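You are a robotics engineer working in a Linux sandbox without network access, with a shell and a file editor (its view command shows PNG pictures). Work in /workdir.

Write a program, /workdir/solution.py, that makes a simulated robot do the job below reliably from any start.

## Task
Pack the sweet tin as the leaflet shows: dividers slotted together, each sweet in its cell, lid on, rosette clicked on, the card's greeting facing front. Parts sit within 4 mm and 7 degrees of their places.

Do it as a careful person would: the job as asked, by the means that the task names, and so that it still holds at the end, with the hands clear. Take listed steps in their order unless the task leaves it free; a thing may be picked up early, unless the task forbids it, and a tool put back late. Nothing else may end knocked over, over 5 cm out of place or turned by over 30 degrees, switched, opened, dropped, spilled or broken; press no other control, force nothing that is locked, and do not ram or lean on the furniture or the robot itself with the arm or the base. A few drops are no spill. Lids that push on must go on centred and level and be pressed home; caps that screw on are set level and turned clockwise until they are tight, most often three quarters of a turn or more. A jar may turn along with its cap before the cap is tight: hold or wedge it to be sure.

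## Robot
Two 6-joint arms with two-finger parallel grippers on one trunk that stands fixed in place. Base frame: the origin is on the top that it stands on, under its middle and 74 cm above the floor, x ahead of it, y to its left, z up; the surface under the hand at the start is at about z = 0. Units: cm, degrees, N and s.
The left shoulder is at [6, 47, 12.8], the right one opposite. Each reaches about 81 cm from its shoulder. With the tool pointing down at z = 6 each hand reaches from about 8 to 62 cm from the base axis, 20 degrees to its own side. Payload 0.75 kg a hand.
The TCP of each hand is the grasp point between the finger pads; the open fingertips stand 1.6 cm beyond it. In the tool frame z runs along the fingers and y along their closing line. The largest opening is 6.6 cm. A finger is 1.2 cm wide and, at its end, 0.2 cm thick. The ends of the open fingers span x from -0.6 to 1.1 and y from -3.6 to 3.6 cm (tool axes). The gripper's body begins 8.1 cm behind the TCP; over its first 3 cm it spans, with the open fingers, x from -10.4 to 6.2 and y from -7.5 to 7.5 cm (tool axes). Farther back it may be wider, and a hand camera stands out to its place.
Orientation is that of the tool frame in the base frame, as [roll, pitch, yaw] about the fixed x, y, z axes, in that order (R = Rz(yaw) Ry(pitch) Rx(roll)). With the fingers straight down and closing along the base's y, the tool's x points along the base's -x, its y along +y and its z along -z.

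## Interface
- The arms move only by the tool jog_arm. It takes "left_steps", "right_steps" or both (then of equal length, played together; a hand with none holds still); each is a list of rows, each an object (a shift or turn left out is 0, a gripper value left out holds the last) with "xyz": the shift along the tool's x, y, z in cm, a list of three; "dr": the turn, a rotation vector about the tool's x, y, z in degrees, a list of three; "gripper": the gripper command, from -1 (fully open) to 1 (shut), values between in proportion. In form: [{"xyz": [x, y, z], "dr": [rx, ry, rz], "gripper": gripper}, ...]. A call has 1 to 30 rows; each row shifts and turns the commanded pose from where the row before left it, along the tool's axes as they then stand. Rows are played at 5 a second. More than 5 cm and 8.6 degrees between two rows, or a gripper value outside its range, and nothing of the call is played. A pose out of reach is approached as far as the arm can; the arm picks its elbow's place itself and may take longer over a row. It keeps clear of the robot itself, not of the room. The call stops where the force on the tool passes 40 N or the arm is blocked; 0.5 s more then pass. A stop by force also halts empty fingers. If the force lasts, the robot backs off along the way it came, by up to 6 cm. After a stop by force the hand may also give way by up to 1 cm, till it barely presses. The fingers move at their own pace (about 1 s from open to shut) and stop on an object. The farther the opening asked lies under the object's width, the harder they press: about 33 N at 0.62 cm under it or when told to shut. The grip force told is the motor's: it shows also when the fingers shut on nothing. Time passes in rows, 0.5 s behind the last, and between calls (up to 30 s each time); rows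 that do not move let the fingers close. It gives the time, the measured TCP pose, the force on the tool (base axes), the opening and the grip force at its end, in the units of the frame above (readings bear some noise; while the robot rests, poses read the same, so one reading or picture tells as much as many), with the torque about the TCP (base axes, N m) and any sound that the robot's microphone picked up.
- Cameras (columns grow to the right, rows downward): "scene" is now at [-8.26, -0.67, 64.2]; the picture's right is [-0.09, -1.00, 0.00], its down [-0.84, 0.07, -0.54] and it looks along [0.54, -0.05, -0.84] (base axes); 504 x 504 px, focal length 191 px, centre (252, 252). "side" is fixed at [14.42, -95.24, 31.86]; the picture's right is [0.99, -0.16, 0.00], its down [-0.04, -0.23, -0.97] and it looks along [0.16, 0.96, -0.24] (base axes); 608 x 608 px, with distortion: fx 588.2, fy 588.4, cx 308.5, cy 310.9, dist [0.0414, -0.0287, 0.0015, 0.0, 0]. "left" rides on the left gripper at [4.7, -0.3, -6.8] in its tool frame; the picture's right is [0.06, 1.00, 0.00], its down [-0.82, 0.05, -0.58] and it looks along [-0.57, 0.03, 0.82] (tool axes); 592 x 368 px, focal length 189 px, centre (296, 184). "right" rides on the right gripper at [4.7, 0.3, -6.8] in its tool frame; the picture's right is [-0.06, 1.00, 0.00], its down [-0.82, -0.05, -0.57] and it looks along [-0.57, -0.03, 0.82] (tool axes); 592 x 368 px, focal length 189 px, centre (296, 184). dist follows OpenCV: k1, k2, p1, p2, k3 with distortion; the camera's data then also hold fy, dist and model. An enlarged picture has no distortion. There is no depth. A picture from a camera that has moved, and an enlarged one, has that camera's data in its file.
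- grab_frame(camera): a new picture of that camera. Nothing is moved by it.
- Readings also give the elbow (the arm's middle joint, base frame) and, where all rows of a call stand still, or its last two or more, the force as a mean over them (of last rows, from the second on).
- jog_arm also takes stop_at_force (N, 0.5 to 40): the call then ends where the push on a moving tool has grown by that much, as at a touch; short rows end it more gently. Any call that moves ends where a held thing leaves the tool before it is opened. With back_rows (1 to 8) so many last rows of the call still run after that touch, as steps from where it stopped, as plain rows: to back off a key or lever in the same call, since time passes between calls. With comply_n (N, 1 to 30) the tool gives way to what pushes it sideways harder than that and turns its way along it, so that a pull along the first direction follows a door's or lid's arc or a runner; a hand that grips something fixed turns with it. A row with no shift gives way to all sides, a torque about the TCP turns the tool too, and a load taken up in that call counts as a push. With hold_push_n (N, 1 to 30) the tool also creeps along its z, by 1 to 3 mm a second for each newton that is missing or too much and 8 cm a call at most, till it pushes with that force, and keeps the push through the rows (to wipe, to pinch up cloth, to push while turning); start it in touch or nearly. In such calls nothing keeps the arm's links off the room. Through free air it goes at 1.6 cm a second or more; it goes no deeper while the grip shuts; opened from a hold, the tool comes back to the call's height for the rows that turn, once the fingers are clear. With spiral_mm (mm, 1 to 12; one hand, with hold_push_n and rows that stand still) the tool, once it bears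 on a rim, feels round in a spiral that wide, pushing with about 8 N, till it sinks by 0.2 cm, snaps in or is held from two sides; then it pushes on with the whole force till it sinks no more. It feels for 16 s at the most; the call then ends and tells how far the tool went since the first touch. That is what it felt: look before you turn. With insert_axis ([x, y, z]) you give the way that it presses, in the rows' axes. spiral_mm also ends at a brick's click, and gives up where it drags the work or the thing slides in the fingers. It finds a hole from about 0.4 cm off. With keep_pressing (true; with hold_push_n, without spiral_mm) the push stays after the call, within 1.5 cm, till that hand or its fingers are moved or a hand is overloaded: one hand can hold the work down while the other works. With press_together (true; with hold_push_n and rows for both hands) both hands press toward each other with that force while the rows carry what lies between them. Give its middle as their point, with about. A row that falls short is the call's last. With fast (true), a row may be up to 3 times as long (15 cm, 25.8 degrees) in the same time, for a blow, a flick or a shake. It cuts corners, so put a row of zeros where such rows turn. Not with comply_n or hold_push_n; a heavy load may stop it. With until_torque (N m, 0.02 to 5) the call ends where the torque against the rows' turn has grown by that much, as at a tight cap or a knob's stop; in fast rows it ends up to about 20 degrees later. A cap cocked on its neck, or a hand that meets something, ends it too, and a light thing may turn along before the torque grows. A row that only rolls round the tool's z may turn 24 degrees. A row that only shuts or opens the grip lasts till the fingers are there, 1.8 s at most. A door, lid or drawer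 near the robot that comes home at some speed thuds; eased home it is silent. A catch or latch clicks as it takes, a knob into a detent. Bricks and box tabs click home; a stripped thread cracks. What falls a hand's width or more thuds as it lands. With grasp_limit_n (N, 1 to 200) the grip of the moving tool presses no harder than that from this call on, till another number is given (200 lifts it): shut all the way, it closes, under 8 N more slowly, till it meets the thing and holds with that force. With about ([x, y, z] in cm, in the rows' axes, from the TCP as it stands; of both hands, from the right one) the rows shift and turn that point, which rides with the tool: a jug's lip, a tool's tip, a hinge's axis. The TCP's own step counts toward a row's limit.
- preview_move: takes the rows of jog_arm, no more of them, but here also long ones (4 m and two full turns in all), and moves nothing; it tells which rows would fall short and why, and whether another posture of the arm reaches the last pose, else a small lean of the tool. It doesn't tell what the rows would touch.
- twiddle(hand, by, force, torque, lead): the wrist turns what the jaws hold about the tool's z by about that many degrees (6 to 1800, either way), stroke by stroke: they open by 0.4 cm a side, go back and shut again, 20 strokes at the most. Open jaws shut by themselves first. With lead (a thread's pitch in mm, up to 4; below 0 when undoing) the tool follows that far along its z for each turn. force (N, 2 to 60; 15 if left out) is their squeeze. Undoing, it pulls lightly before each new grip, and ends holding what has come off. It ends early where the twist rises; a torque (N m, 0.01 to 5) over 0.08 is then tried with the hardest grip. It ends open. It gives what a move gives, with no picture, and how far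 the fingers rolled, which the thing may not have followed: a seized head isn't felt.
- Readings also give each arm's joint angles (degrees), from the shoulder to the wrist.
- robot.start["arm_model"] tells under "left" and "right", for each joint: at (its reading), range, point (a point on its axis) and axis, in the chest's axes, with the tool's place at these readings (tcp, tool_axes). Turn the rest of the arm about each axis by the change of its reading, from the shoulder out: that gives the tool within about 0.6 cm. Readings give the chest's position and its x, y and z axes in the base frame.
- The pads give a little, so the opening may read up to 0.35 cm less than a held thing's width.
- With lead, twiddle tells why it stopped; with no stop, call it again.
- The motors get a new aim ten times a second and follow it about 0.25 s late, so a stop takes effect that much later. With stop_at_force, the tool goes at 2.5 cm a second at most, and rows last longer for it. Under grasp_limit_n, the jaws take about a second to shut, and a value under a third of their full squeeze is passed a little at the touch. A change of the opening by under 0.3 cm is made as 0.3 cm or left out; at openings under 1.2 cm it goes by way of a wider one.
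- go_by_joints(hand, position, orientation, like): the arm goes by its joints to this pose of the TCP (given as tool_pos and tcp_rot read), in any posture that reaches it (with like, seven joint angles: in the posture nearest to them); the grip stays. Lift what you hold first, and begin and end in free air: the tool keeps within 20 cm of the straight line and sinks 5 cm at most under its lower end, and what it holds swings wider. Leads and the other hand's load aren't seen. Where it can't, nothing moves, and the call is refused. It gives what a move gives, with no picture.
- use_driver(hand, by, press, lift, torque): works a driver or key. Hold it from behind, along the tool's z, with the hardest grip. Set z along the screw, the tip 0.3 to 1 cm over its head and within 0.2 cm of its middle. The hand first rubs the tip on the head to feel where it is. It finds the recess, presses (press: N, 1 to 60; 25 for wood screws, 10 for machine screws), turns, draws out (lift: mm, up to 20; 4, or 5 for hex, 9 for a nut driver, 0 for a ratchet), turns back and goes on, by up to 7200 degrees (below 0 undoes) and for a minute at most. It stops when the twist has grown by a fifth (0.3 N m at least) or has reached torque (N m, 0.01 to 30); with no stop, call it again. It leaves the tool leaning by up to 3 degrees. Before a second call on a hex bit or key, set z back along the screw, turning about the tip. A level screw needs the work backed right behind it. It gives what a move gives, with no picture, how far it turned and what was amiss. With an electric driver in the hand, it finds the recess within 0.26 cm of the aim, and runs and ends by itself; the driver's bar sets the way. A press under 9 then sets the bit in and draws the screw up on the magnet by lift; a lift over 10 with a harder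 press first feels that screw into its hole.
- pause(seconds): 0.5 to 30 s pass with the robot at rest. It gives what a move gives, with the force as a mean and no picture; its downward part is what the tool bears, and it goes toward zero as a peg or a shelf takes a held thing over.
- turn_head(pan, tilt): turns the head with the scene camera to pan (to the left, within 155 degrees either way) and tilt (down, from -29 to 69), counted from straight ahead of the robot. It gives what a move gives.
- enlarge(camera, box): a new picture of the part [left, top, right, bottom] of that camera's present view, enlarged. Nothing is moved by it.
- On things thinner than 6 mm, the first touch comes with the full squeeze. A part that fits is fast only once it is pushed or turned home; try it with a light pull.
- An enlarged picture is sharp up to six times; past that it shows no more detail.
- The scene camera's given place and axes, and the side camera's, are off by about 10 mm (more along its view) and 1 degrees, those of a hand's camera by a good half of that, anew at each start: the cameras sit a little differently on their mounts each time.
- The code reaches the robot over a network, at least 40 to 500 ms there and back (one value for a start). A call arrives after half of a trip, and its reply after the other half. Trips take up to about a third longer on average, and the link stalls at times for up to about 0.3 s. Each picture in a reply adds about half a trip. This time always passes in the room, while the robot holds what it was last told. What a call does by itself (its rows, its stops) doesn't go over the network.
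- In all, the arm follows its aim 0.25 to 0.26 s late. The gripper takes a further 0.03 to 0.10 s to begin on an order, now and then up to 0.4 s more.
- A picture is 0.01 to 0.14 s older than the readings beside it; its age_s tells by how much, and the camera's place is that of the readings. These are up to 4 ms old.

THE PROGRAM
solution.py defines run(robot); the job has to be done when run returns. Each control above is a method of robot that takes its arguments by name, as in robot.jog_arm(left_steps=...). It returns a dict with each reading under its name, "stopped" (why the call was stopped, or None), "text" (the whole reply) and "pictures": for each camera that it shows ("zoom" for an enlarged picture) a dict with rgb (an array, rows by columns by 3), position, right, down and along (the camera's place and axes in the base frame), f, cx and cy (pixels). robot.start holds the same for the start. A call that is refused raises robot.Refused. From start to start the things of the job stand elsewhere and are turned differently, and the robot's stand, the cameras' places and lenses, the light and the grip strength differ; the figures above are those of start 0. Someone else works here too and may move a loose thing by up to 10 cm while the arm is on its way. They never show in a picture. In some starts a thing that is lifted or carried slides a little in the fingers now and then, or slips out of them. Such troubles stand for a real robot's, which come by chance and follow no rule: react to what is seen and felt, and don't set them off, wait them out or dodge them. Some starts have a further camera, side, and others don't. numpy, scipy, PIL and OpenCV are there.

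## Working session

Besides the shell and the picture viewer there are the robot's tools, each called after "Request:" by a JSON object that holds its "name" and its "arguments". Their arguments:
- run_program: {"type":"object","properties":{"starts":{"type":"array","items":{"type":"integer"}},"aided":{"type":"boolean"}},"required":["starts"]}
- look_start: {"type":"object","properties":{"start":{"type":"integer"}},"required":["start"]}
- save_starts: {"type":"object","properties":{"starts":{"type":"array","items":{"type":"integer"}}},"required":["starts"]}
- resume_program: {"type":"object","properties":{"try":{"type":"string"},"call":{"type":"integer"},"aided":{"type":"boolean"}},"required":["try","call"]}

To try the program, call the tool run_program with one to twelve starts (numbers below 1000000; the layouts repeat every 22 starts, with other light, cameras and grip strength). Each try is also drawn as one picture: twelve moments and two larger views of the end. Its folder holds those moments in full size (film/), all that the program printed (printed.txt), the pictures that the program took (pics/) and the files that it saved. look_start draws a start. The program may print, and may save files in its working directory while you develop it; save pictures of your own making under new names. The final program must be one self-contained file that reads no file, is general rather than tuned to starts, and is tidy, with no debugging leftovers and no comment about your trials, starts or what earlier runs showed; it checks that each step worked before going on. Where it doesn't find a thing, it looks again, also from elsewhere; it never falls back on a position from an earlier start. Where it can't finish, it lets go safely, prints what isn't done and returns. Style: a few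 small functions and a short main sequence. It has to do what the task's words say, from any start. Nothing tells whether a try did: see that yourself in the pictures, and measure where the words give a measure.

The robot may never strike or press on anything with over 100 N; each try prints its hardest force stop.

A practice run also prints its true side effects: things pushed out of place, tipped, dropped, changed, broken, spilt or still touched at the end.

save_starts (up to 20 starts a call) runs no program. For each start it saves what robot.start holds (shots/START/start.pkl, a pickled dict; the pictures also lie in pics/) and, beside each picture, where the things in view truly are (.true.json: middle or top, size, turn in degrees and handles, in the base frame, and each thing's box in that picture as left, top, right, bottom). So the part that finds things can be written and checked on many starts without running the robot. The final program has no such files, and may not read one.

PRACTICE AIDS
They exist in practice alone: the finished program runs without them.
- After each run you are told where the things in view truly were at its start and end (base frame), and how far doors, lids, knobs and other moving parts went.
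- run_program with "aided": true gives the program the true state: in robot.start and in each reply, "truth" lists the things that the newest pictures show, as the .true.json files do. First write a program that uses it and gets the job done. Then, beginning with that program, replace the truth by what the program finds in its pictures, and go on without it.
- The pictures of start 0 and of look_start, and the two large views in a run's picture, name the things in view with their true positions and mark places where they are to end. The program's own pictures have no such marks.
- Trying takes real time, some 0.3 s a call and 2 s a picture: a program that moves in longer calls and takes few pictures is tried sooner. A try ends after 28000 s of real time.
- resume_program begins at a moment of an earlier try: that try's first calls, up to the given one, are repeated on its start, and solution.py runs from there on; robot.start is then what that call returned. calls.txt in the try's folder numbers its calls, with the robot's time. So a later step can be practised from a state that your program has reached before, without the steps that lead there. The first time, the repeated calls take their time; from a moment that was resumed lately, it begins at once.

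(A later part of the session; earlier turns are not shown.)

```bash
cd /workdir; cat src/f_bench.py src/g_job.py
```

```text
# ---------------------------------------------------------------- the bench

TABLE = (29, 2), (27, 52)


def apart(thing, A, B):
    """How far any corner of the thing moves between two poses."""
    corners = box(*np.outer(thing.extent, [-0.5, 0.5]) * thing.oblong, [0, thing.height])
    return norm(apply(A, corners) - apply(B, corners), axis=1).max()


def those(kind, things):
    return [(thing, T) for thing, T in things if isinstance(thing, kind)]


class Bench:
    """The robot, its last survey of the table, and the tin with what has gone into it."""

    def __init__(self, robot):
        self.robot, self.scene = robot, Camera(robot)
        self.arms = Arm(robot, 'left'), Arm(robot, 'right')
        self.views, self.loose = [], {}
        self.tin, self.ready, self.packed, self.errand = None, False, [], None

    @property
    def closed(self):
        return any(thing is LID for thing, _ in self.packed)

    def contents(self, tin=None):
        return [(thing, (self.tin if tin is None else tin) @ place) for thing, place in self.packed]

    def looks(self, tin, others=()):
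        """What the tin is known by just now, and the bodies that hide parts of that."""
        if self.closed:
            return CLOSED_TIN, bodies([*others, *those(Rosette, self.contents(tin))])
        if those(Lid, others):
            return GLAZED_TIN, bodies(others)
        return Tin(Grid(those(Divider, self.packed))), bodies([*others, *those(Sweet, self.contents(tin))])

    def park(self, but=None):
        for arm in self.arms:
            if arm is not but:
                arm.park()

    def survey(self):
        """Pictures the table from the head in enlarged tiles, with the arms out of the way."""
        self.park()
        self.scene.look()
        self.views = [self.scene.zoom(box([x, x + 29], [y, y + 38], [0, 4])) for x in (2, 29) for y in (-53, -17, 19)]
        self.loose = {}

    def find(self, thing):
        """Where such things stand that are not packed yet, going by the last survey."""
        if thing not in self.loose:
            spread, self.loose[thing] = (1, 1, 0.2, 0, 0, 8 * thing.oblong), []
            avoid = [(T, (5, 5)) for _, T in those(Sweet, self.contents())]
            if not isinstance(thing, Sweet):
                avoid = [(self.tin, np.add(LID.extent, 1))]
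            for guess in search(self.views, thing, *TABLE, avoid, most=10):
                fit = Fit(self.views, thing, guess, spread, 1.2)
                if fit.quality > 0.75 and all(norm((fit.pose - T)[:2, 3]) > 2 for T in self.loose[thing]):
                    self.loose[thing].append(right_way_round(self.views, thing, fit.pose))
        return self.loose[thing]

    def holds(self, T):
        """Whether the pose T lies in or over the tin."""
        return TIN.beyond((inv(self.tin) @ T)[:3, 3]) < 0

    def locate_tin(self):
        """Finds the tin with the head's camera and levels that camera by it; gives the picture."""
        self.park()
        wide = self.scene.look()
        for guess in search([wide], CLOSED_TIN if self.closed else TIN, *TABLE, cell=0.3, most=3):
            if self.tin is not None and abs(wrap(heading(guess) - heading(self.tin))) > 90:
                guess = guess @ pose(rz=180)
            if not self.packed:
                self.scene.balance(wide, guess)
            view, (shell, covers) = self.scene.zoom_on(TIN, guess, 3), self.looks(guess)
            fit = Fit([view], shell, guess, FREE, 1.5, covers)
            if fit.quality > 0.7:
                self.tin = on_table(fit.pose)
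                self.scene.levelling = self.tin @ inv(fit.pose) @ self.scene.levelling
                view.place = self.tin @ inv(fit.pose) @ view.place
                return view
        raise Trouble('the tin is not to be seen')

    def sight_tin(self, views, others=()):
        """The tin's pose as a hand's camera has it, with those other things before it."""
        shell, covers = self.looks(self.tin, others)
        fit = Fit(views, shell, self.tin, (0.3, 0.3, 0.1, 0.3, 0.3, 0.7), 1., covers)
        if fit.weakest < 0.33:
            raise Trouble('the tin is not where it was')
        self.tin = on_table(fit.pose)
        return fit.pose


# ---------------------------------------------------------------- taking and putting

PADS = (0.41, 0, 1.1)


class Errand:
    """A thing's way from its source to its goal (in the tin's frame), the arm and its grasp on the thing."""

    def __init__(self, thing, source, goal, arm, grasp):
        self.thing, self.source, self.goal, self.arm, self.grasp = thing, source, goal, arm, grasp
        self.arrived = False


def crowding(tool, fingers, things):
    """A cost that grows as the fingers, with the tool at that pose, come near those things."""
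    gap = min(thing.distance(apply(inv(T) @ tool, fingers)).min() for thing, T in things)
    return 15 * max(0, 0.35 - gap) ** 2


def plan(bench, thing, sources, place):
    """The easiest errand from one of the sources to the place in the tin."""
    inside = [(TIN, bench.tin), *bench.contents()]
    around = inside + [(other, T) for other, poses in bench.loose.items() for T in poses]

    def rank(arm, grasp, poses, opening, things):
        fingers, ranked = Fingers(opening).corners(), []
        for T in poses:
            cost = arm.effort(raised(T @ grasp, thing.heights[0]))
            if cost < 100:
                near = [(other, P) for other, P in things if other is TIN or 1 < norm((P - T)[:2, 3]) < 14]
                ranked.append((cost + crowding(T @ grasp, fingers, near), T))
        return sorted(ranked, key=lambda entry: entry[0])[:3]

    options = []
    for arm in bench.arms:
        for grasp in thing.grasps:
            picks = rank(arm, grasp, [T @ pose(rz=turn) for T in sources for turn in thing.turns], thing.opening, around)
            puts = rank(arm, grasp, [bench.tin @ place @ pose(rz=turn) for turn in thing.turns],
                        thing.width + thing.release, inside)
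            options += [(a + b + norm(grasp[:2, 2]), arm, T, grasp, P) for a, T in picks for b, P in puts]
    for cost, arm, T, grasp, P in sorted(options, key=lambda option: option[0])[:24]:
        arm.grip(thing.opening)
        if all(arm.reaches(raised(Q @ grasp, thing.heights[0]), Q @ grasp) for Q in (T, P)):
            print('plan', thing.name, arm.side, round(cost, 2), twist(T), twist(P), twist(pose(ry=180) @ grasp)[3:])  #D
            return Errand(thing, T, inv(bench.tin) @ P, arm, grasp)
    raise Trouble('no hand can bring the %s to its place' % thing.name if sources else 'no %s is to be seen' % thing.name)


def centred(thing, held):
    """The pose in the hand that a thing takes on as the pads close on it."""
    if thing.width == thing.extent[1] and thing.oblong:
        twisted = np.degrees(np.cross(held[:3, 1] * np.sign(held[1, 1]), [0, 1, 0]))
        held = pose(*PADS, *twisted) @ inv(pose(*PADS)) @ held
    return pose(y=-held[1, 3]) @ held


def take(bench, arm, thing, T, grasp):
    """Steers the hand down to the thing by sight and grips it."""
    bench.park(but=arm)
    arm.grip(thing.opening)
    in_tin = inv(bench.tin) @ T

    def sight(T, slack=1.5):
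        if thing is not TIN and thing.blends_in and bench.holds(T):
            return bench.sight_tin([arm.camera.look()], [(thing, T)]) @ in_tin
        fit = best_fit(arm.camera.study(thing, T), thing, T, (1, 1, 0.3, 0, 0, 4 * thing.oblong), slack)
        if fit.quality < 0.6 or fit.seen < 20:
            raise Trouble('the %s is not where it was' % thing.name)
        return fit.pose

    clear = thing.height - apply(grasp, [0, 0, 1.6])[2] + 0.7
    arm.travel(raised(T @ grasp, clear + 2.5), 9)
    for height in (clear, 0):
        for _ in range(4):
            before, T = T, sight(T)
            if height or apart(thing, before, T) < 0.4:
                break
            arm.move(raised(T @ grasp, clear), 2., 0.15)
        arm.move(raised(T @ grasp, height), 2. if height else 0.7, 0.15)
    T = sight(T, 0.6)
    if norm((T @ grasp - arm.tool)[:3, 3]) > 0.8:
        raise Trouble('the %s is not between the fingers' % thing.name)
    width = arm.grip(0, thing.squeeze)
    print('took', thing.name, width, twist(inv(T @ grasp) @ arm.tool).round(2))  #D
    if not thing.width - 0.4 < width < thing.width + 0.3:
        raise Trouble('the fingers did not close on the %s' % thing.name)
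    arm.load = centred(thing, inv(arm.tool) @ T)


def let_go(arm, gap):
    """Opens the fingers by that much and draws them up."""
    arm.load = None
    arm.grip(min(arm.opening + gap, FULL_OPENING))
    arm.rise(4.)


def carry(bench, errand):
    """Draws the thing up from where it stood and brings it over its goal."""
    arm, thing = errand.arm, errand.thing
    top = max(T[2, 3] + other.height for other, T in [(CARD, pose(z=TRAY)), *bench.contents()])
    arm.rise(2., 0.7)
    arm.travel(raised(bench.tin @ errand.goal, thing.heights[0] + 0.4) @ inv(arm.load),
               top + 1.3 + (arm.tool - arm.tool @ arm.load)[2, 3])


def line_up(bench, errand, nudge):
    """Lowers the held thing in stages, lining it up by sight at each; gives its goal in the room."""
    arm, thing, stage = errand.arm, errand.thing, 0
    for _ in range(12):
        views = arm.camera.study(thing, arm.tool @ arm.load)
        tin = bench.sight_tin(views[:1], [(thing, arm.tool @ arm.load)])
        fit = best_fit(views, thing, arm.tool @ arm.load, thing.play, 0.8,
                       bodies(bench.contents(tin)) * thing.blends_in, apply(inv(arm.load), PADS), 0.6)
        if fit.quality < 0.4:
            raise Trouble('the %s is not to be made out in the hand' % thing.name)
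        arm.load, goal = inv(arm.tool) @ fit.pose, tin @ errand.goal @ pose(y=nudge)
        print('stage', stage, 'miss', twist(inv(raised(goal, thing.heights[stage])) @ fit.pose), 'held', twist(pose(ry=180) @ arm.load))  #D
        stage += apart(thing, fit.pose, raised(goal, thing.heights[stage])) < 2 * thing.tolerance
        if stage == len(thing.heights):
            return goal
        arm.move(raised(goal, thing.heights[stage]) @ inv(arm.load), 0.6, 0.7 * thing.tolerance)
    raise Trouble('the %s does not line up' % thing.name)


def goes_in(arm, thing, goal):
    """Lowers the lined-up thing the rest of the way, unless it catches on something."""
    steps = int(thing.heights[-1] / 1.7) + 1
    for height in np.linspace(thing.heights[-1], thing.drop, steps + 1)[1:]:
        T = raised(goal, height) @ inv(arm.load)
        arm.move(T, 0.6)
        print('down', twist(inv(goal) @ arm.tool @ arm.load), arm.reply[arm.side + '_ft_force'])  #D
        if not thing.push and (arm.tool - T)[2, 3] > 0.6:
            arm.rise(2.5, 0.7)
            return False
    if thing.push:
        arm.press(thing.push, **({'spiral_mm': thing.spiral} if thing.spiral else {}))
        print('pressed', twist(inv(goal) @ arm.tool @ arm.load), arm.reply[arm.side + '_ft_force'], said(arm))  #D
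        arm.anchor()
    elif norm((arm.tool - T)[:3, 3]) > thing.tolerance:
        arm.move(T, 0.6, 0.7 * thing.tolerance, 3)
    return True


def put(bench, errand):
    """Sets the held thing in its place, presses it home if it is a tight fit, and lets go."""
    arm, thing = errand.arm, errand.thing
    carry(bench, errand)
    errand.arrived = True
    if not any(goes_in(arm, thing, line_up(bench, errand, nudge)) for nudge in (0, 0.2, -0.2)):
        raise Trouble('the %s does not go in' % thing.name)
    let_go(arm, thing.release)


def inspect(bench, errand):
    """The pose in the tin's frame at which the thing has come to rest; None if it is not by its goal."""
    arm, thing, goal = errand.arm, errand.thing, bench.tin @ errand.goal
    if thing.lookout is None:
        lookout = raised(goal @ errand.grasp, 4.)
    else:
        lookout = min((goal @ pose(rz=turn) @ thing.lookout for turn in (0, 180)), key=arm.effort)
        arm.grip(FULL_OPENING)
    if norm(twist(inv(lookout) @ arm.tool)) > 4:
        arm.move(lookout)
    views = arm.camera.study(thing, goal)
    tin = bench.sight_tin(views[:1], [(thing, goal)])
    covers = bodies(bench.contents(tin)) * thing.blends_in
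    fit = best_fit(views, thing, tin @ errand.goal, thing.rest, 1., covers, enough=0.75, also=thing.hitches)
    print('inspect', thing.name, round(fit.quality, 2), twist(inv(tin @ errand.goal) @ fit.pose))  #D
    return inv(tin) @ right_way_round(views, thing, fit.pose) if fit.quality > 0.4 else None


# ---------------------------------------------------------------- getting ready

FAR_STATIONS = [(-12, 8, 14, -50, 0), (-8, 8, 13, -90, 0), (-10, 14, 12, -60, 0)]
STATIONS = [(0, 6, 12, -90, 0), (2, 12, 15, -100, -10), (-4, 5, 11, 0, 0), (0, -2, 12, 60, 20), (6, 6, 11, -160, 10),
            (0, 18, 13, -80, 0)]


def calibrate(bench, arm, stations):
    """Learns the arm's camera mount and joint offsets by looking at the tin from stations; gives the views."""
    (x, y), s, mounts, sightings, views = bench.tin[:2, 3], arm.sign, [], [], []
    bench.park(but=arm)
    arm.grip(FULL_OPENING)
    for dx, dy, z, yaw, tilt in stations:
        T = hand(x + dx, y + dy * s, z, yaw * s, tilt)
        if arm.reaches(T):
            arm.travel(T, 9)
            view = arm.camera.look()
            views.append(view)
            mounts += [mount for mount in [fit_mount(arm, view)] if mount is not None]
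            fit = Fit([view], TIN, bench.tin, FREE, 1.5 if sightings else 3.)
            if mounts and fit.quality > 0.6:
                arm.camera.balance(view, fit.pose)
                sightings.append((arm.q, inv(view.place) @ fit.pose, fit.doubt))
                view.place = bench.tin @ inv(fit.pose) @ view.place
                misses = fit_joint_offsets(arm, np.median(mounts, 0), bench.tin, sightings)
    if len(sightings) < 0.6 * len(views) or not views or np.std(misses) > 2.5:
        raise Trouble('the %s hand does not see the tin where it should be' % arm.side)
    print('calibrated', arm.side, len(sightings), np.std(misses).round(2), arm.offsets.round(2), twist(arm.base).round(2), len(mounts), np.median(mounts, 0), np.ptp(mounts, axis=0)[:3])  #D
    return views


def find_berth(bench):
    """A free place for the tin, square to the robot, where both hands reach all over it."""
    points, _ = colour_map([], None, (21, 0), (14, 26), 0, 0.2)
    rgb = np.max([view.colours(view.pixels(points)) for view in bench.views], 0)
    tint = cv2.blur(rgb / (rgb[..., 1:2] + 1), (3, 3))
    own = (TIN.beyond(apply(inv(bench.tin), points)) < 0.2) | (TIN.beyond(apply(inv(bench.tin), points - [2.5, 0, 0])) < 0.2)
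    taken = (abs(tint - np.median(tint[~own], 0)).max(-1) > 0.08) & ~own
    taken = points[cv2.morphologyEx(taken.astype(np.uint8), cv2.MORPH_OPEN, np.ones((5, 5))) > 0]
    quarters = round(heading(bench.tin) / 90)
    places = [pose(20 if quarters % 2 else 22, y, rz=90 * quarters) for y in np.arange(-8, 10, 0.2)]
    return max(places, key=lambda T: TIN.beyond(apply(inv(T), taken)).min(initial=1.) - 0.05 * abs(T[1, 3] - 2))


def wall_grasp(bench, goal):
    """A free hand and its grasp on a wall of the tin, by which it can slide the tin to goal."""
    walls = [pose(rz=90 * k) @ pose(x=(TIN.extent[k % 2] - TIN.wall) / 2) for k in range(4)]
    grasps = [wall @ hand(0, 0, TIN.height + 0.4, yaw) for wall in walls for yaw in (-90, 90)]
    options = [(arm.effort(bench.tin @ G) + arm.effort(goal @ G) + 0.1 * (bench.tin @ G)[0, 3], arm, G)
               for arm in bench.arms if arm.load is None for G in grasps]
    for cost, arm, grasp in sorted(options, key=lambda option: option[0]):
        arm.grip(TIN.opening)
        if cost < 100 and arm.reaches(raised(bench.tin @ grasp, 4), bench.tin @ grasp, goal @ grasp):
            return arm, grasp
    return None, None


def draw_tin_near(bench):
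    """Where the tin stands off its berth, a free hand takes it by a wall and slides it there."""
    goal = find_berth(bench)
    print('tin', twist(bench.tin), 'berth', twist(goal))  #D
    if bench.closed or apart(TIN, bench.tin, goal) < 3:
        return
    arm, grasp = wall_grasp(bench, goal)
    if arm is None:
        return
    if not bench.ready:
        calibrate(bench, arm, FAR_STATIONS)
    take(bench, arm, TIN, bench.tin, grasp)
    arm.load, start = None, on_table(arm.tool @ inv(grasp))
    for share in (0.3, 0.65, 1):
        arm.move(start @ pose(*share * twist(inv(start) @ goal)) @ grasp, 1.5, 0.3 if share == 1 else None)
    let_go(arm, TIN.opening)
    bench.locate_tin()


def get_ready(bench):
    """Brings the tin within reach, tunes both arms by it and finds its front."""
    bench.robot.turn_head(pan=0, tilt=58)
    bench.locate_tin()
    bench.survey()
    draw_tin_near(bench)
    before = bench.tin
    views = [view for arm in bench.arms for view in calibrate(bench, arm, STATIONS)] + [bench.locate_tin()]
    if apart(TIN, before, bench.tin) > 0.5:
        raise Trouble('the tin has moved')
    bench.tin, bench.ready = right_way_round(views, TIN, bench.tin), True
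    print('ready', twist(bench.tin))  #D


# ---------------------------------------------------------------- the job

CHART = ['RGWR', 'YRYG', 'WYGW']
STEPS = ([(LONG, pose(0, y, TIN.floor)) for y in (2.75, -2.75)]
         + [(SHORT, pose(x, 0, TIN.floor, rz=90)) for x in (-5.5, 5.5, 0)]
         + [(sweet, pose(5.5 * c - 8.25, 5.5 - 5.5 * r, TIN.floor))
            for letter, sweet in SWEETS.items() for r in range(3) for c in range(4) if CHART[r][c] == letter]
         + [(LID, pose(z=LID.seat)), (ROSETTE, pose(z=LID.seat + LID.knob)),
            (CARD, pose(0, LID.slot, LID.seat + LID.plate))])


def seated(errand, found):
    miss = twist(inv(errand.goal) @ found)
    return norm(miss[:2]) < 0.33 and miss[2] < 0.35 and norm(miss[3:]) < 4


def sources(bench, thing):
    """Where to fetch such a thing from; one that has strayed into the tin comes first."""
    needed = sum(other is thing for other, _ in STEPS[len(bench.packed):])
    if len(bench.find(thing)) < needed:
        bench.survey()
    found = bench.find(thing)
    if len(found) < needed and bench.errand and bench.errand.arrived:
        raise Trouble('a %s has gone astray' % thing.name)
    return [T for T in found if bench.holds(T)] or found


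def install(bench, thing, place):
    """Brings one thing to its place, going on from wherever an earlier go was broken off."""
    for _ in range(4):
        errand = bench.errand
        if errand is None or errand.arm.load is None:
            found = inspect(bench, errand) if errand and errand.arrived else None
            if found is not None and seated(errand, found):
                bench.packed.append((thing, errand.goal))
                bench.errand = None
                return
            errand = bench.errand = plan(bench, thing, sources(bench, thing) if found is None else [bench.tin @ found], place)
            errand.arrived = found is not None
            bench.loose[thing] = [T for T in bench.find(thing) if norm((T - errand.source)[:2, 3]) > 1]
            take(bench, errand.arm, thing, errand.source, errand.grasp)
        put(bench, errand)
    raise Trouble('the %s does not sit right' % thing.name)


def put_back(bench):
    """Sets down what a hand still holds where it was taken from."""
    errand = bench.errand
    if errand and errand.arm.load is not None:
        arm, T = errand.arm, errand.source @ inv(errand.arm.load)
        arm.travel(raised(T, 6), 9)
        with suppress(Trouble):
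            arm.move(T, 0.6)
        let_go(arm, errand.thing.release)


def draw_back(bench):
    """Takes both hands up and out of the way; a hand that holds something keeps it."""
    for arm in bench.arms:
        if arm.tool[2, 3] < 12:
            if arm.load is None:
                arm.grip(min(arm.opening + 0.8, FULL_OPENING))
            arm.rise(12 - arm.tool[2, 3])
    bench.park()


def persist(bench, step, *details):
    """Does a step; after any trouble, draws back, takes stock and tries again."""
    for go in range(6):
        try:
            if go:
                draw_back(bench)
            if go and bench.ready:
                bench.locate_tin()
                bench.survey()
                draw_tin_near(bench)
            return step(bench, *details)
        except (Trouble, bench.robot.Refused) as error:
            print('TROUBLE', error)  #D
            trouble = error
    raise Trouble(trouble)


def run(robot):
    bench = Bench(robot)
    try:
        persist(bench, get_ready)
        for thing, place in STEPS:
            persist(bench, install, thing, place)
    except Trouble as trouble:
        print('Not done, as %s: %s' % (trouble, ', '.join(thing.name for thing, _ in STEPS[len(bench.packed):])))
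    for step in (put_back, draw_back, draw_back):
        with suppress(Trouble, robot.Refused):
            step(bench)


def said(arm):  #D
    return [l for l in arm.reply['text'].split('\n') if not l.startswith(('left_', 'right_', 'time', 'chest', 'head'))]  #D
```

Request:
{"name": "run_program", "arguments": {"starts": [22,25,35,40]}}

```text
start 22: the program ran to its end; ended at 1608 s after 1218 calls; force stops 0; side effects: none; picture: runs/035_start22/film.png
truly, at the start (base frame, cm): sweet tin middle [37.6, -2.7, 2.3], turned -90.0 degrees; long divider middle [42.8, 25.5, 1.6], turned -90.0 degrees; long divider middle [46.3, 25.5, 1.6], turned -90.0 degrees; short divider middle [20.2, -27.6, 1.6], turned -90.0 degrees; short divider middle [23.6, -27.6, 1.6], turned -90.0 degrees; short divider middle [27.0, -27.6, 1.6], turned -90.0 degrees; carrot barfi middle [28.3, 31.4, 2.1], turned 180.0 degrees; pista peda middle [8.5, 23.3, 1.7], turned 55.0 degrees; coconut laddoo middle [21.8, 15.0, 2.1], turned 98.0 degrees; carrot barfi middle [15.1, 19.5, 1.7], turned -160.0 degrees; besan laddoo middle [11.7, 30.7, 1.7], turned 67.0 degrees; carrot barfi middle [35.8, 36.0, 2.1], turned 51.0 degrees; besan laddoo middle [29.1, 22.8, 2.1], turned 87.0 degrees; pista peda middle [21.4, 27.7, 2.1], turned 114.0 degrees; coconut laddoo middle [28.8, 15.0, 2.1], turned 4.0 degrees; besan laddoo middle [35.8, 29.0, 2.1], turned 98.0 degrees
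truly, at the end (base frame, cm): sweet tin middle [19.8, -2.1, 2.3], turned -92.0 degrees; long divider middle [22.5, -2.2, 1.8], turned -92.0 degrees; long divider middle [17.0, -2.0, 1.8], turned -92.0 degrees; short divider middle [19.9, 3.4, 1.8], turned 178.0 degrees; short divider middle [19.5, -7.6, 1.8], turned 178.0 degrees; short divider middle [19.7, -2.1, 1.8], turned 178.0 degrees; carrot barfi middle [19.9, 0.7, 2.3], turned 163.0 degrees; pista peda middle [19.5, -10.3, 2.3], turned -82.0 degrees; coconut laddoo middle [14.1, -10.3, 2.3], turned -158.0 degrees; carrot barfi middle [25.6, 6.0, 2.3], turned 138.0 degrees; besan laddoo middle [14.4, 0.9, 2.3], turned 111.0 degrees; carrot barfi middle [25.0, -10.5, 2.3], turned -161.0 degrees; besan laddoo middle [20.0, 6.2, 2.3], turned 70.0 degrees; pista peda middle [14.2, -4.6, 2.3], turned 142.0 degrees; coconut laddoo middle [14.5, 6.3, 2.3], turned 17.0 degrees; besan laddoo middle [19.6, -4.7, 2.3], turned 81.0 degrees
 0.03  0.51 -0.19] held [  0.49   0.02  -3.42   0.12 -19.96  -0.06]
down [-0.01  0.02  0.05  0.07 -0.26  0.13] [-0.1, -0.7, -1.3]
  #399 tin q0.93 w0.88 n258 d [ 0.04 -0.03 -0.01  0.1   0.16 -0.22]
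  #400 coconut laddoo q0.77 w0.70 n234 d [-0.02 -0.11 -0.16 -0.   -0.    0.  ]
inspect coconut laddoo 0.77 [-0.02 -0.11 -0.16 -0.   -0.    0.  ]
STATE s17 call 1130 time 1533.8
  #401 scene lid q0.71 n495 [ 38.62 -34.23   0.33  90.07]
  #405 scene lid q0.72 n538 [ 38.66 -34.25   0.26  89.96]
TROUBLE no lid is to be seen
  #409 tin q0.95 w0.87 n654 d [ 0.15  0.54  0.08  0.08 -0.01  1.29]
tin [ 19.23  -3.18   0.    -0.    -0.   -91.71] berth [ 20.   -2.6   0.    0.    0.  -90. ]
  #410 scene lid q0.72 n541 [ 38.67 -34.26   0.14  89.98]
  #414 scene lid q0.72 n526 [ 38.67 -34.26   0.14  89.99]
TROUBLE no lid is to be seen
  #418 tin q0.95 w0.87 n659 d [ 0.15  0.54 -0.    0.01 -0.01  1.29]
tin [ 19.23  -3.18   0.    -0.    -0.   -91.71] berth [ 20.   -2.6   0.    0.    0.  -90. ]
  #419 scene lid q0.72 n556 [ 38.66 -34.26   0.12  89.98]
  #423 scene lid q0.72 n557 [ 38.66 -34.26   0.13  89.98]
TROUBLE no lid is to be seen
  #427 tin q0.95 w0.88 n657 d [ 0.15  0.54  0.   -0.01 -0.02  1.28]
tin [ 19.23  -3.18   0.    -0.    -0.   -91.72] berth [ 20.   -2.6   0.    0.    0.  -90. ]
  #428 scene lid q0.72 n556 [ 38.67 -34.27   0.11  89.98]
  #432 scene lid q0.72 n548 [ 38.66 -34.26   0.11  89.97]
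TROUBLE no lid is to be seen
  #436 tin q0.95 w0.87 n654 d [ 0.15  0.54 -0.    0.02  0.02  1.29]
tin [ 19.23  -3.18   0.    -0.    -0.   -91.71] berth [ 20.   -2.6   0.    0.    0.  -90. ]
  #437 scene lid q0.72 n552 [ 38.67 -34.26   0.12  89.98]
  #441 scene lid q0.72 n556 [ 38.67 -34.26   0.11  90.  ]
TROUBLE no lid is to be seen
  #445 tin q0.95 w0.88 n654 d [ 0.15  0.54  0.   -0.02  0.    1.28]
tin [ 19.23  -3.18   0.    -0.    -0.   -91.72] berth [ 20.   -2.6   0.    0.    0.  -90. ]
  #446 scene lid q0.72 n553 [ 38.66 -34.26   0.13  89.98]
  #450 scene lid q0.72 n558 [ 38.66 -34.26   0.14  89.98]
TROUBLE no lid is to be seen
Not done, as no lid is to be seen: lid, rosette, card

start 25: the program ran to its end; ended at 749 s after 540 calls; force stops 0; side effects: none; picture: runs/035_start25/film.png
truly, at the start (base frame, cm): sweet tin middle [40.2, 1.3, 2.3], turned 3.0 degrees; long divider middle [47.8, 30.5, 1.6], turned -90.0 degrees; long divider middle [51.3, 30.5, 1.6], turned -90.0 degrees; short divider middle [25.3, -23.0, 1.6], turned -90.0 degrees; short divider middle [28.7, -23.0, 1.6], turned -90.0 degrees; short divider middle [32.1, -23.0, 1.6], turned -90.0 degrees; carrot barfi middle [33.7, 39.1, 2.1], turned 152.0 degrees; pista peda middle [18.9, 41.8, 1.7], turned -71.0 degrees; coconut laddoo middle [26.8, 20.0, 2.1], turned 98.0 degrees; carrot barfi middle [12.7, 32.5, 1.7], turned -79.0 degrees; besan laddoo middle [19.0, 35.2, 1.7], turned 119.0 degrees; carrot barfi middle [40.8, 41.0, 2.1], turned 51.0 degrees; besan laddoo middle [32.8, 25.6, 2.1], turned 0.0 degrees; pista peda middle [16.8, 25.3, 1.7], turned 147.0 degrees; coconut laddoo middle [33.8, 20.0, 2.1], turned 4.0 degrees; besan laddoo middle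 [40.8, 34.0, 2.1], turned 98.0 degrees
truly, at the end (base frame, cm): sweet tin middle [22.4, 1.9, 2.3], turned -2.0 degrees; long divider middle [22.4, 4.6, 1.8], turned -2.0 degrees; long divider middle [22.3, -0.9, 1.8], turned -2.0 degrees; short divider middle [16.9, 2.0, 1.8], turned -92.0 degrees; short divider middle [27.8, 1.7, 1.8], turned -92.0 degrees; short divider middle [22.3, 1.9, 1.8], turned -92.0 degrees; carrot barfi middle [15.1, 6.8, 2.3], turned 102.0 degrees; pista peda middle [18.9, 41.8, 1.7], turned -71.0 degrees; coconut laddoo middle [26.8, 20.0, 2.1], turned 98.0 degrees; carrot barfi middle [12.7, 32.5, 1.7], turned -79.0 degrees; besan laddoo middle [19.0, 35.2, 1.7], turned 119.0 degrees; carrot barfi middle [40.8, 41.0, 2.1], turned 51.0 degrees; besan laddoo middle [32.8, 25.6, 2.1], turned 0.0 degrees; pista peda middle [16.8, 25.3, 1.7], turned 147.0 degrees; coconut laddoo middle [33.8, 20.0, 2.1], turned 4.0 degrees; besan laddoo middle [40.8, 34.0, 2.1], turned 98.0 degrees
0.01 -0.07 -0.35  0.07  0.08]
  #162 carrot barfi q0.94 w0.87 n181 d [ 1.07 -0.03  0.05  0.   -0.   -0.  ]
inspect carrot barfi 0.94 [ 1.07 -0.03  0.05  0.   -0.   -0.  ]
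plan carrot barfi left 1.45 [ 14.23   7.31   0.65  -0.    -0.   -15.38] [ 13.5    8.09   0.6    0.     0.   -45.38] [ 0. 20.  0.]
  #163 scene carrot barfi q1.00 n45 [40.15 42.12  0.29 -0.  ]
  #164 scene carrot barfi q1.00 n25 [11.93 33.45  0.34  0.  ]
  #165 scene carrot barfi q0.96 n25 [14.43  7.34  0.25  0.  ]
  #171 carrot barfi q0.95 w0.89 n292 d [ 0.01  0.   -0.08 -0.   -0.    0.  ]
  #172 carrot barfi q0.93 w0.85 n300 d [ 0.01  0.   -0.03 -0.   -0.    0.  ]
  #173 carrot barfi q0.95 w0.86 n313 d [ 0.02 -0.    0.02 -0.   -0.    0.  ]
took carrot barfi 3.96 [ 0.03 -0.04 -0.01  0.03 -0.22 -0.28]
TROUBLE the fingers did not close on the carrot barfi
  #174 tin q0.88 w0.79 n852 d [ 0.33  0.02 -0.01  0.04 -0.22  1.87]
tin [21.73  2.71  0.    0.    0.   -1.13] berth [22.   1.8  0.   0.   0.   0. ]
  #175 tin q0.83 w0.75 n365 d [ 0.01 -0.01 -0.11 -0.34  0.01  0.01]
  #176 carrot barfi q0.94 w0.86 n194 d [ 1.08 -0.04  0.08  0.    0.   -0.  ]
inspect carrot barfi 0.94 [ 1.08 -0.04  0.08  0.    0.   -0.  ]
plan carrot barfi left 1.35 [ 14.31   7.55   0.68   0.    -0.   -16.12] [ 13.6    8.35   0.6    0.     0.   -46.12] [ 0. 20.  0.]
  #177 scene carrot barfi q1.00 n44 [40.14 42.11  0.23 -0.  ]
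  #178 scene carrot barfi q1.00 n25 [11.95 33.47  0.35  0.  ]
  #179 scene carrot barfi q0.96 n25 [14.5   7.59  0.32  0.  ]
  #185 carrot barfi q0.94 w0.87 n295 d [ 0.01 -0.01 -0.12 -0.   -0.    0.  ]
  #186 carrot barfi q0.94 w0.86 n293 d [-0.01  0.02  0.02 -0.   -0.    0.  ]
  #187 carrot barfi q0.95 w0.89 n314 d [ 0.02 -0.01 -0.02 -0.   -0.    0.  ]
took carrot barfi 3.96 [ 0.05  0.01 -0.06  0.   -0.06 -0.02]
TROUBLE the fingers did not close on the carrot barfi
Not done, as the fingers did not close on the carrot barfi: carrot barfi, carrot barfi, carrot barfi, besan laddoo, besan laddoo, besan laddoo, pista peda, pista peda, pista peda, coconut laddoo, coconut laddoo, coconut laddoo, lid, rosette, card

start 35: the program ran to its end; ended at 1332 s after 886 calls; force stops 0; side effects: none; picture: runs/035_start35/film.png
truly, at the start (base frame, cm): sweet tin middle [43.0, 5.7, 2.3], turned -92.0 degrees; long divider middle [47.8, 35.5, 1.6], turned -90.0 degrees; long divider middle [51.3, 35.5, 1.6], turned -90.0 degrees; short divider middle [25.3, -18.0, 1.6], turned -90.0 degrees; short divider middle [28.7, -18.0, 1.6], turned -90.0 degrees; short divider middle [32.1, -18.0, 1.6], turned -90.0 degrees; carrot barfi middle [14.9, 32.0, 1.7], turned 157.0 degrees; pista peda middle [26.8, 32.0, 2.1], turned 4.0 degrees; coconut laddoo middle [26.8, 25.0, 2.1], turned 98.0 degrees; carrot barfi middle [18.9, 50.2, 1.7], turned 128.0 degrees; besan laddoo middle [26.8, 39.0, 2.1], turned -43.0 degrees; carrot barfi middle [40.8, 46.0, 2.1], turned 51.0 degrees; besan laddoo middle [33.3, 44.9, 2.1], turned -155.0 degrees; pista peda middle [33.8, 32.0, 2.1], turned -121.0 degrees; coconut laddoo middle [33.8, 25.0, 2.1], turned 4.0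 degrees; besan laddoo middle [40.8, 39.0, 2.1], turned 98.0 degrees
truly, at the end (base frame, cm): sweet tin middle [20.4, 3.7, 2.3], turned -89.0 degrees; long divider middle [23.2, 3.8, 1.8], turned -89.0 degrees; long divider middle [17.7, 3.7, 1.8], turned -89.0 degrees; short divider middle [20.3, 9.2, 1.8], turned -179.0 degrees; short divider middle [20.6, -1.8, 1.8], turned -179.0 degrees; short divider middle [20.4, 3.7, 1.8], turned -179.0 degrees; carrot barfi middle [26.1, -4.4, 2.3], turned -7.0 degrees; pista peda middle [15.0, 0.7, 2.3], turned 20.0 degrees; coconut laddoo middle [26.0, 1.1, 2.3], turned 114.0 degrees; carrot barfi middle [20.4, 6.4, 2.3], turned 68.0 degrees; besan laddoo middle [20.5, 1.0, 2.3], turned -57.0 degrees; carrot barfi middle [25.7, 12.1, 2.3], turned 8.0 degrees; besan laddoo middle [14.8, 6.4, 2.3], turned 174.0 degrees; pista peda middle [25.9, 6.5, 2.3], turned -120.0 degrees; coconut laddoo middle [15.2, -4.6, 2.3], turned 95.0 degrees; besan laddoo middle [20.2, 12.0, 2.3], turned 54.0 degrees
08 -0.32  0.09 -0.16] held [  0.46   0.01  -3.55   0.09 -19.85   0.  ]
down [ 0.05  0.04 -0.06  0.24 -0.15 -0.3 ] [-0.8, 1.1, -2.0]
  #274 tin q0.94 w0.90 n261 d [ 0.02 -0.05  0.07 -0.27  0.16  0.11]
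  #275 coconut laddoo q0.80 w0.77 n247 d [ 0.1  -0.02 -0.3   0.   -0.   -0.  ]
inspect coconut laddoo 0.8 [ 0.1  -0.02 -0.3   0.   -0.   -0.  ]
STATE s17 call 798 time 1238.6
  #276 scene lid q0.72 n561 [ 43.08 -24.76   0.15  89.28]
  #280 scene lid q0.73 n568 [ 43.07 -24.76   0.16  89.28]
TROUBLE no lid is to be seen
  #284 tin q0.95 w0.87 n671 d [-0.08  0.6   0.01  0.12 -0.06 -2.38]
tin [ 19.6    2.81   0.     0.     0.   -89.38] berth [ 20.    2.2   0.    0.    0.  -90. ]
  #285 scene lid q0.71 n565 [ 43.13 -24.79   0.01  89.21]
  #289 scene lid q0.71 n564 [ 43.13 -24.79   0.01  89.23]
TROUBLE no lid is to be seen
  #293 tin q0.95 w0.87 n671 d [-0.08  0.6   0.   -0.   -0.01 -2.37]
tin [ 19.6    2.81   0.     0.     0.   -89.37] berth [ 20.    2.2   0.    0.    0.  -90. ]
  #294 scene lid q0.72 n557 [ 43.12 -24.78   0.01  89.22]
  #298 scene lid q0.71 n563 [ 43.12 -24.79   0.01  89.21]
TROUBLE no lid is to be seen
  #302 tin q0.95 w0.87 n672 d [-0.08  0.6  -0.   -0.01  0.02 -2.38]
tin [ 19.6    2.82   0.     0.     0.   -89.38] berth [ 20.    2.2   0.    0.    0.  -90. ]
  #303 scene lid q0.71 n566 [ 43.12 -24.78   0.03  89.23]
  #307 scene lid q0.71 n566 [ 43.12 -24.78   0.03  89.23]
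TROUBLE no lid is to be seen
  #311 tin q0.95 w0.87 n670 d [-0.08  0.6   0.01  0.02 -0.01 -2.38]
tin [ 19.6    2.81   0.     0.     0.   -89.38] berth [ 20.    2.2   0.    0.    0.  -90. ]
  #312 scene lid q0.71 n567 [ 43.12 -24.78   0.01  89.23]
  #316 scene lid q0.72 n563 [ 43.12 -24.78   0.01  89.23]
TROUBLE no lid is to be seen
  #320 tin q0.95 w0.86 n671 d [-0.08  0.6   0.   -0.01 -0.01 -2.38]
tin [ 19.59   2.81   0.     0.     0.   -89.38] berth [ 20.    2.2   0.    0.    0.  -90. ]
  #321 scene lid q0.72 n561 [ 43.12 -24.79   0.01  89.21]
  #325 scene lid q0.71 n566 [ 43.12 -24.78   0.01  89.21]
TROUBLE no lid is to be seen
Not done, as no lid is to be seen: lid, rosette, card

start 40: the program ran to its end; ended at 1543 s after 1073 calls; force stops 0; side effects: none; picture: runs/035_start40/film.png
truly, at the start (base frame, cm): sweet tin middle [42.4, 1.3, 2.3], turned -90.0 degrees; long divider middle [38.5, 39.8, 1.6], turned 0.0 degrees; long divider middle [38.5, 43.3, 1.6], turned 0.0 degrees; short divider middle [25.3, -23.0, 1.6], turned -90.0 degrees; short divider middle [28.7, -23.0, 1.6], turned -90.0 degrees; short divider middle [32.1, -23.0, 1.6], turned -90.0 degrees; carrot barfi middle [11.6, 32.8, 1.7], turned 26.0 degrees; pista peda middle [19.2, 40.1, 1.7], turned -85.0 degrees; coconut laddoo middle [49.0, 18.8, 2.1], turned -172.0 degrees; carrot barfi middle [28.0, 25.8, 2.1], turned -78.0 degrees; besan laddoo middle [19.3, 24.2, 1.7], turned -109.0 degrees; carrot barfi middle [28.0, 32.8, 2.1], turned 141.0 degrees; besan laddoo middle [35.3, 21.3, 2.1], turned 52.0 degrees; pista peda middle [42.0, 25.8, 2.1], turned -31.0 degrees; coconut laddoo middle [49.0, 25.8, 2.1], turned 94.0 degrees; besan laddoo middle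 [35.0, 32.8, 2.1], turned -172.0 degrees
truly, at the end (base frame, cm): sweet tin middle [22.4, 0.5, 2.3], turned -90.0 degrees; long divider middle [19.6, 0.5, 1.8], turned -90.0 degrees; long divider middle [25.1, 0.5, 1.8], turned -90.0 degrees; short divider middle [22.3, 6.0, 1.8], turned -180.0 degrees; short divider middle [22.3, -4.9, 1.8], turned 180.0 degrees; short divider middle [22.3, 0.5, 1.8], turned -180.0 degrees; carrot barfi middle [22.4, 3.1, 2.3], turned 56.0 degrees; pista peda middle [17.0, -2.3, 2.3], turned -85.0 degrees; coconut laddoo middle [17.1, -7.8, 2.3], turned -20.0 degrees; carrot barfi middle [27.9, 8.8, 2.3], turned -168.0 degrees; besan laddoo middle [22.4, -2.1, 2.3], turned -92.0 degrees; carrot barfi middle [27.9, -7.7, 2.3], turned -53.0 degrees; besan laddoo middle [22.3, 8.7, 2.3], turned 39.0 degrees; pista peda middle [27.9, 3.2, 2.3], turned -30.0 degrees; coconut laddoo middle [16.9, 8.8, 2.3], turned 34.0 degrees; besan laddoo middle [16.9, 3.3, 2.3], turned -171.0 degrees
seen
  #354 tin q0.94 w0.84 n664 d [ 0.13  0.42  0.    0.   -0.03 -2.04]
tin [ 20.03   1.99   0.     0.     0.   -89.04] berth [ 20.   2.   0.   0.   0. -90.]
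  #355 scene lid q0.75 n601 [ 42.35 -26.8    0.05  90.99]
  #359 scene lid q0.75 n600 [ 42.34 -26.79   0.07  90.99]
TROUBLE no lid is to be seen
  #363 tin q0.94 w0.84 n666 d [ 0.13  0.43 -0.    0.01 -0.   -2.04]
tin [ 20.03   1.99   0.     0.     0.   -89.04] berth [ 20.   2.   0.   0.   0. -90.]
  #364 scene lid q0.75 n588 [ 42.34 -26.79   0.07  90.96]
  #368 scene lid q0.75 n602 [ 42.34 -26.79   0.07  90.97]
plan lid right 0.12 [ 42.34 -26.79   0.07  -0.     0.   -89.03] [ 20.03   1.99   3.6    0.     0.   -89.04] [  -0.   -0. -135.]
  #372 lid q0.93 w0.87 n209 d [ 0.06 -0.28  0.48  0.   -0.   -0.13]
  #373 lid q0.91 w0.87 n208 d [-0.   -0.02 -0.02  0.   -0.   -0.13]
  #374 lid q0.89 w0.83 n252 d [-0.05  0.03  0.01  0.   -0.   -0.34]
took lid 2.08 [ 0.05 -0.13  0.05  0.21  0.03 -0.58]
  #375 tin under the lid q1.00 w0.90 n162 d [ 0.05 -0.06  0.03  0.14 -0.43  0.23]
  #376 lid q0.85 w0.66 n196 d [ 0.   -0.01 -0.03  0.04 -0.59  0.68]
stage 0 miss [-0.1  -0.04  0.09 -0.32 -0.54  0.74] held [  -0.36    0.01   -3.08   -0.54   -0.1  -134.91]
  #377 tin under the lid q0.99 w0.89 n164 d [ 0.   -0.04  0.04  0.06 -0.51 -0.01]
  #378 lid q0.83 w0.62 n197 d [-0.   -0.    0.   -0.04 -0.04 -0.01]
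stage 0 miss [-0.05 -0.04 -0.07 -0.01  0.09  0.12] held [  -0.36    0.01   -3.08   -0.6    -0.07 -134.92]
  #379 tin under the lid q1.00 w0.90 n171 d [-0.02  0.05  0.05 -0.13 -0.3  -0.08]
  #380 lid q0.84 w0.64 n201 d [-0.01 -0.    0.   -0.02 -0.03 -0.01]
stage 1 miss [-0.08 -0.12 -0.01  0.1  -0.1  -0.04] held [  -0.35    0.02   -3.08   -0.65   -0.07 -134.93]
down [-0.11  0.05  0.25  0.15  0.27 -0.01] [-1.4, -2.6, -1.7]
pressed [-0.24  0.14  0.05  0.62  1.54  0.  ] [-4.4, -6.5, 24.7] ["right joints allow a turn about the tool's z of: [150.0, -200.0]"]
  #381 tin under the lid q0.00 w0.00 n0 d [ 0.03 -0.01  0.42 -0.14 -0.13 -0.1 ]
TROUBLE the tin is not where it was
Not done, as the tin is not where it was: lid, rosette, card
```

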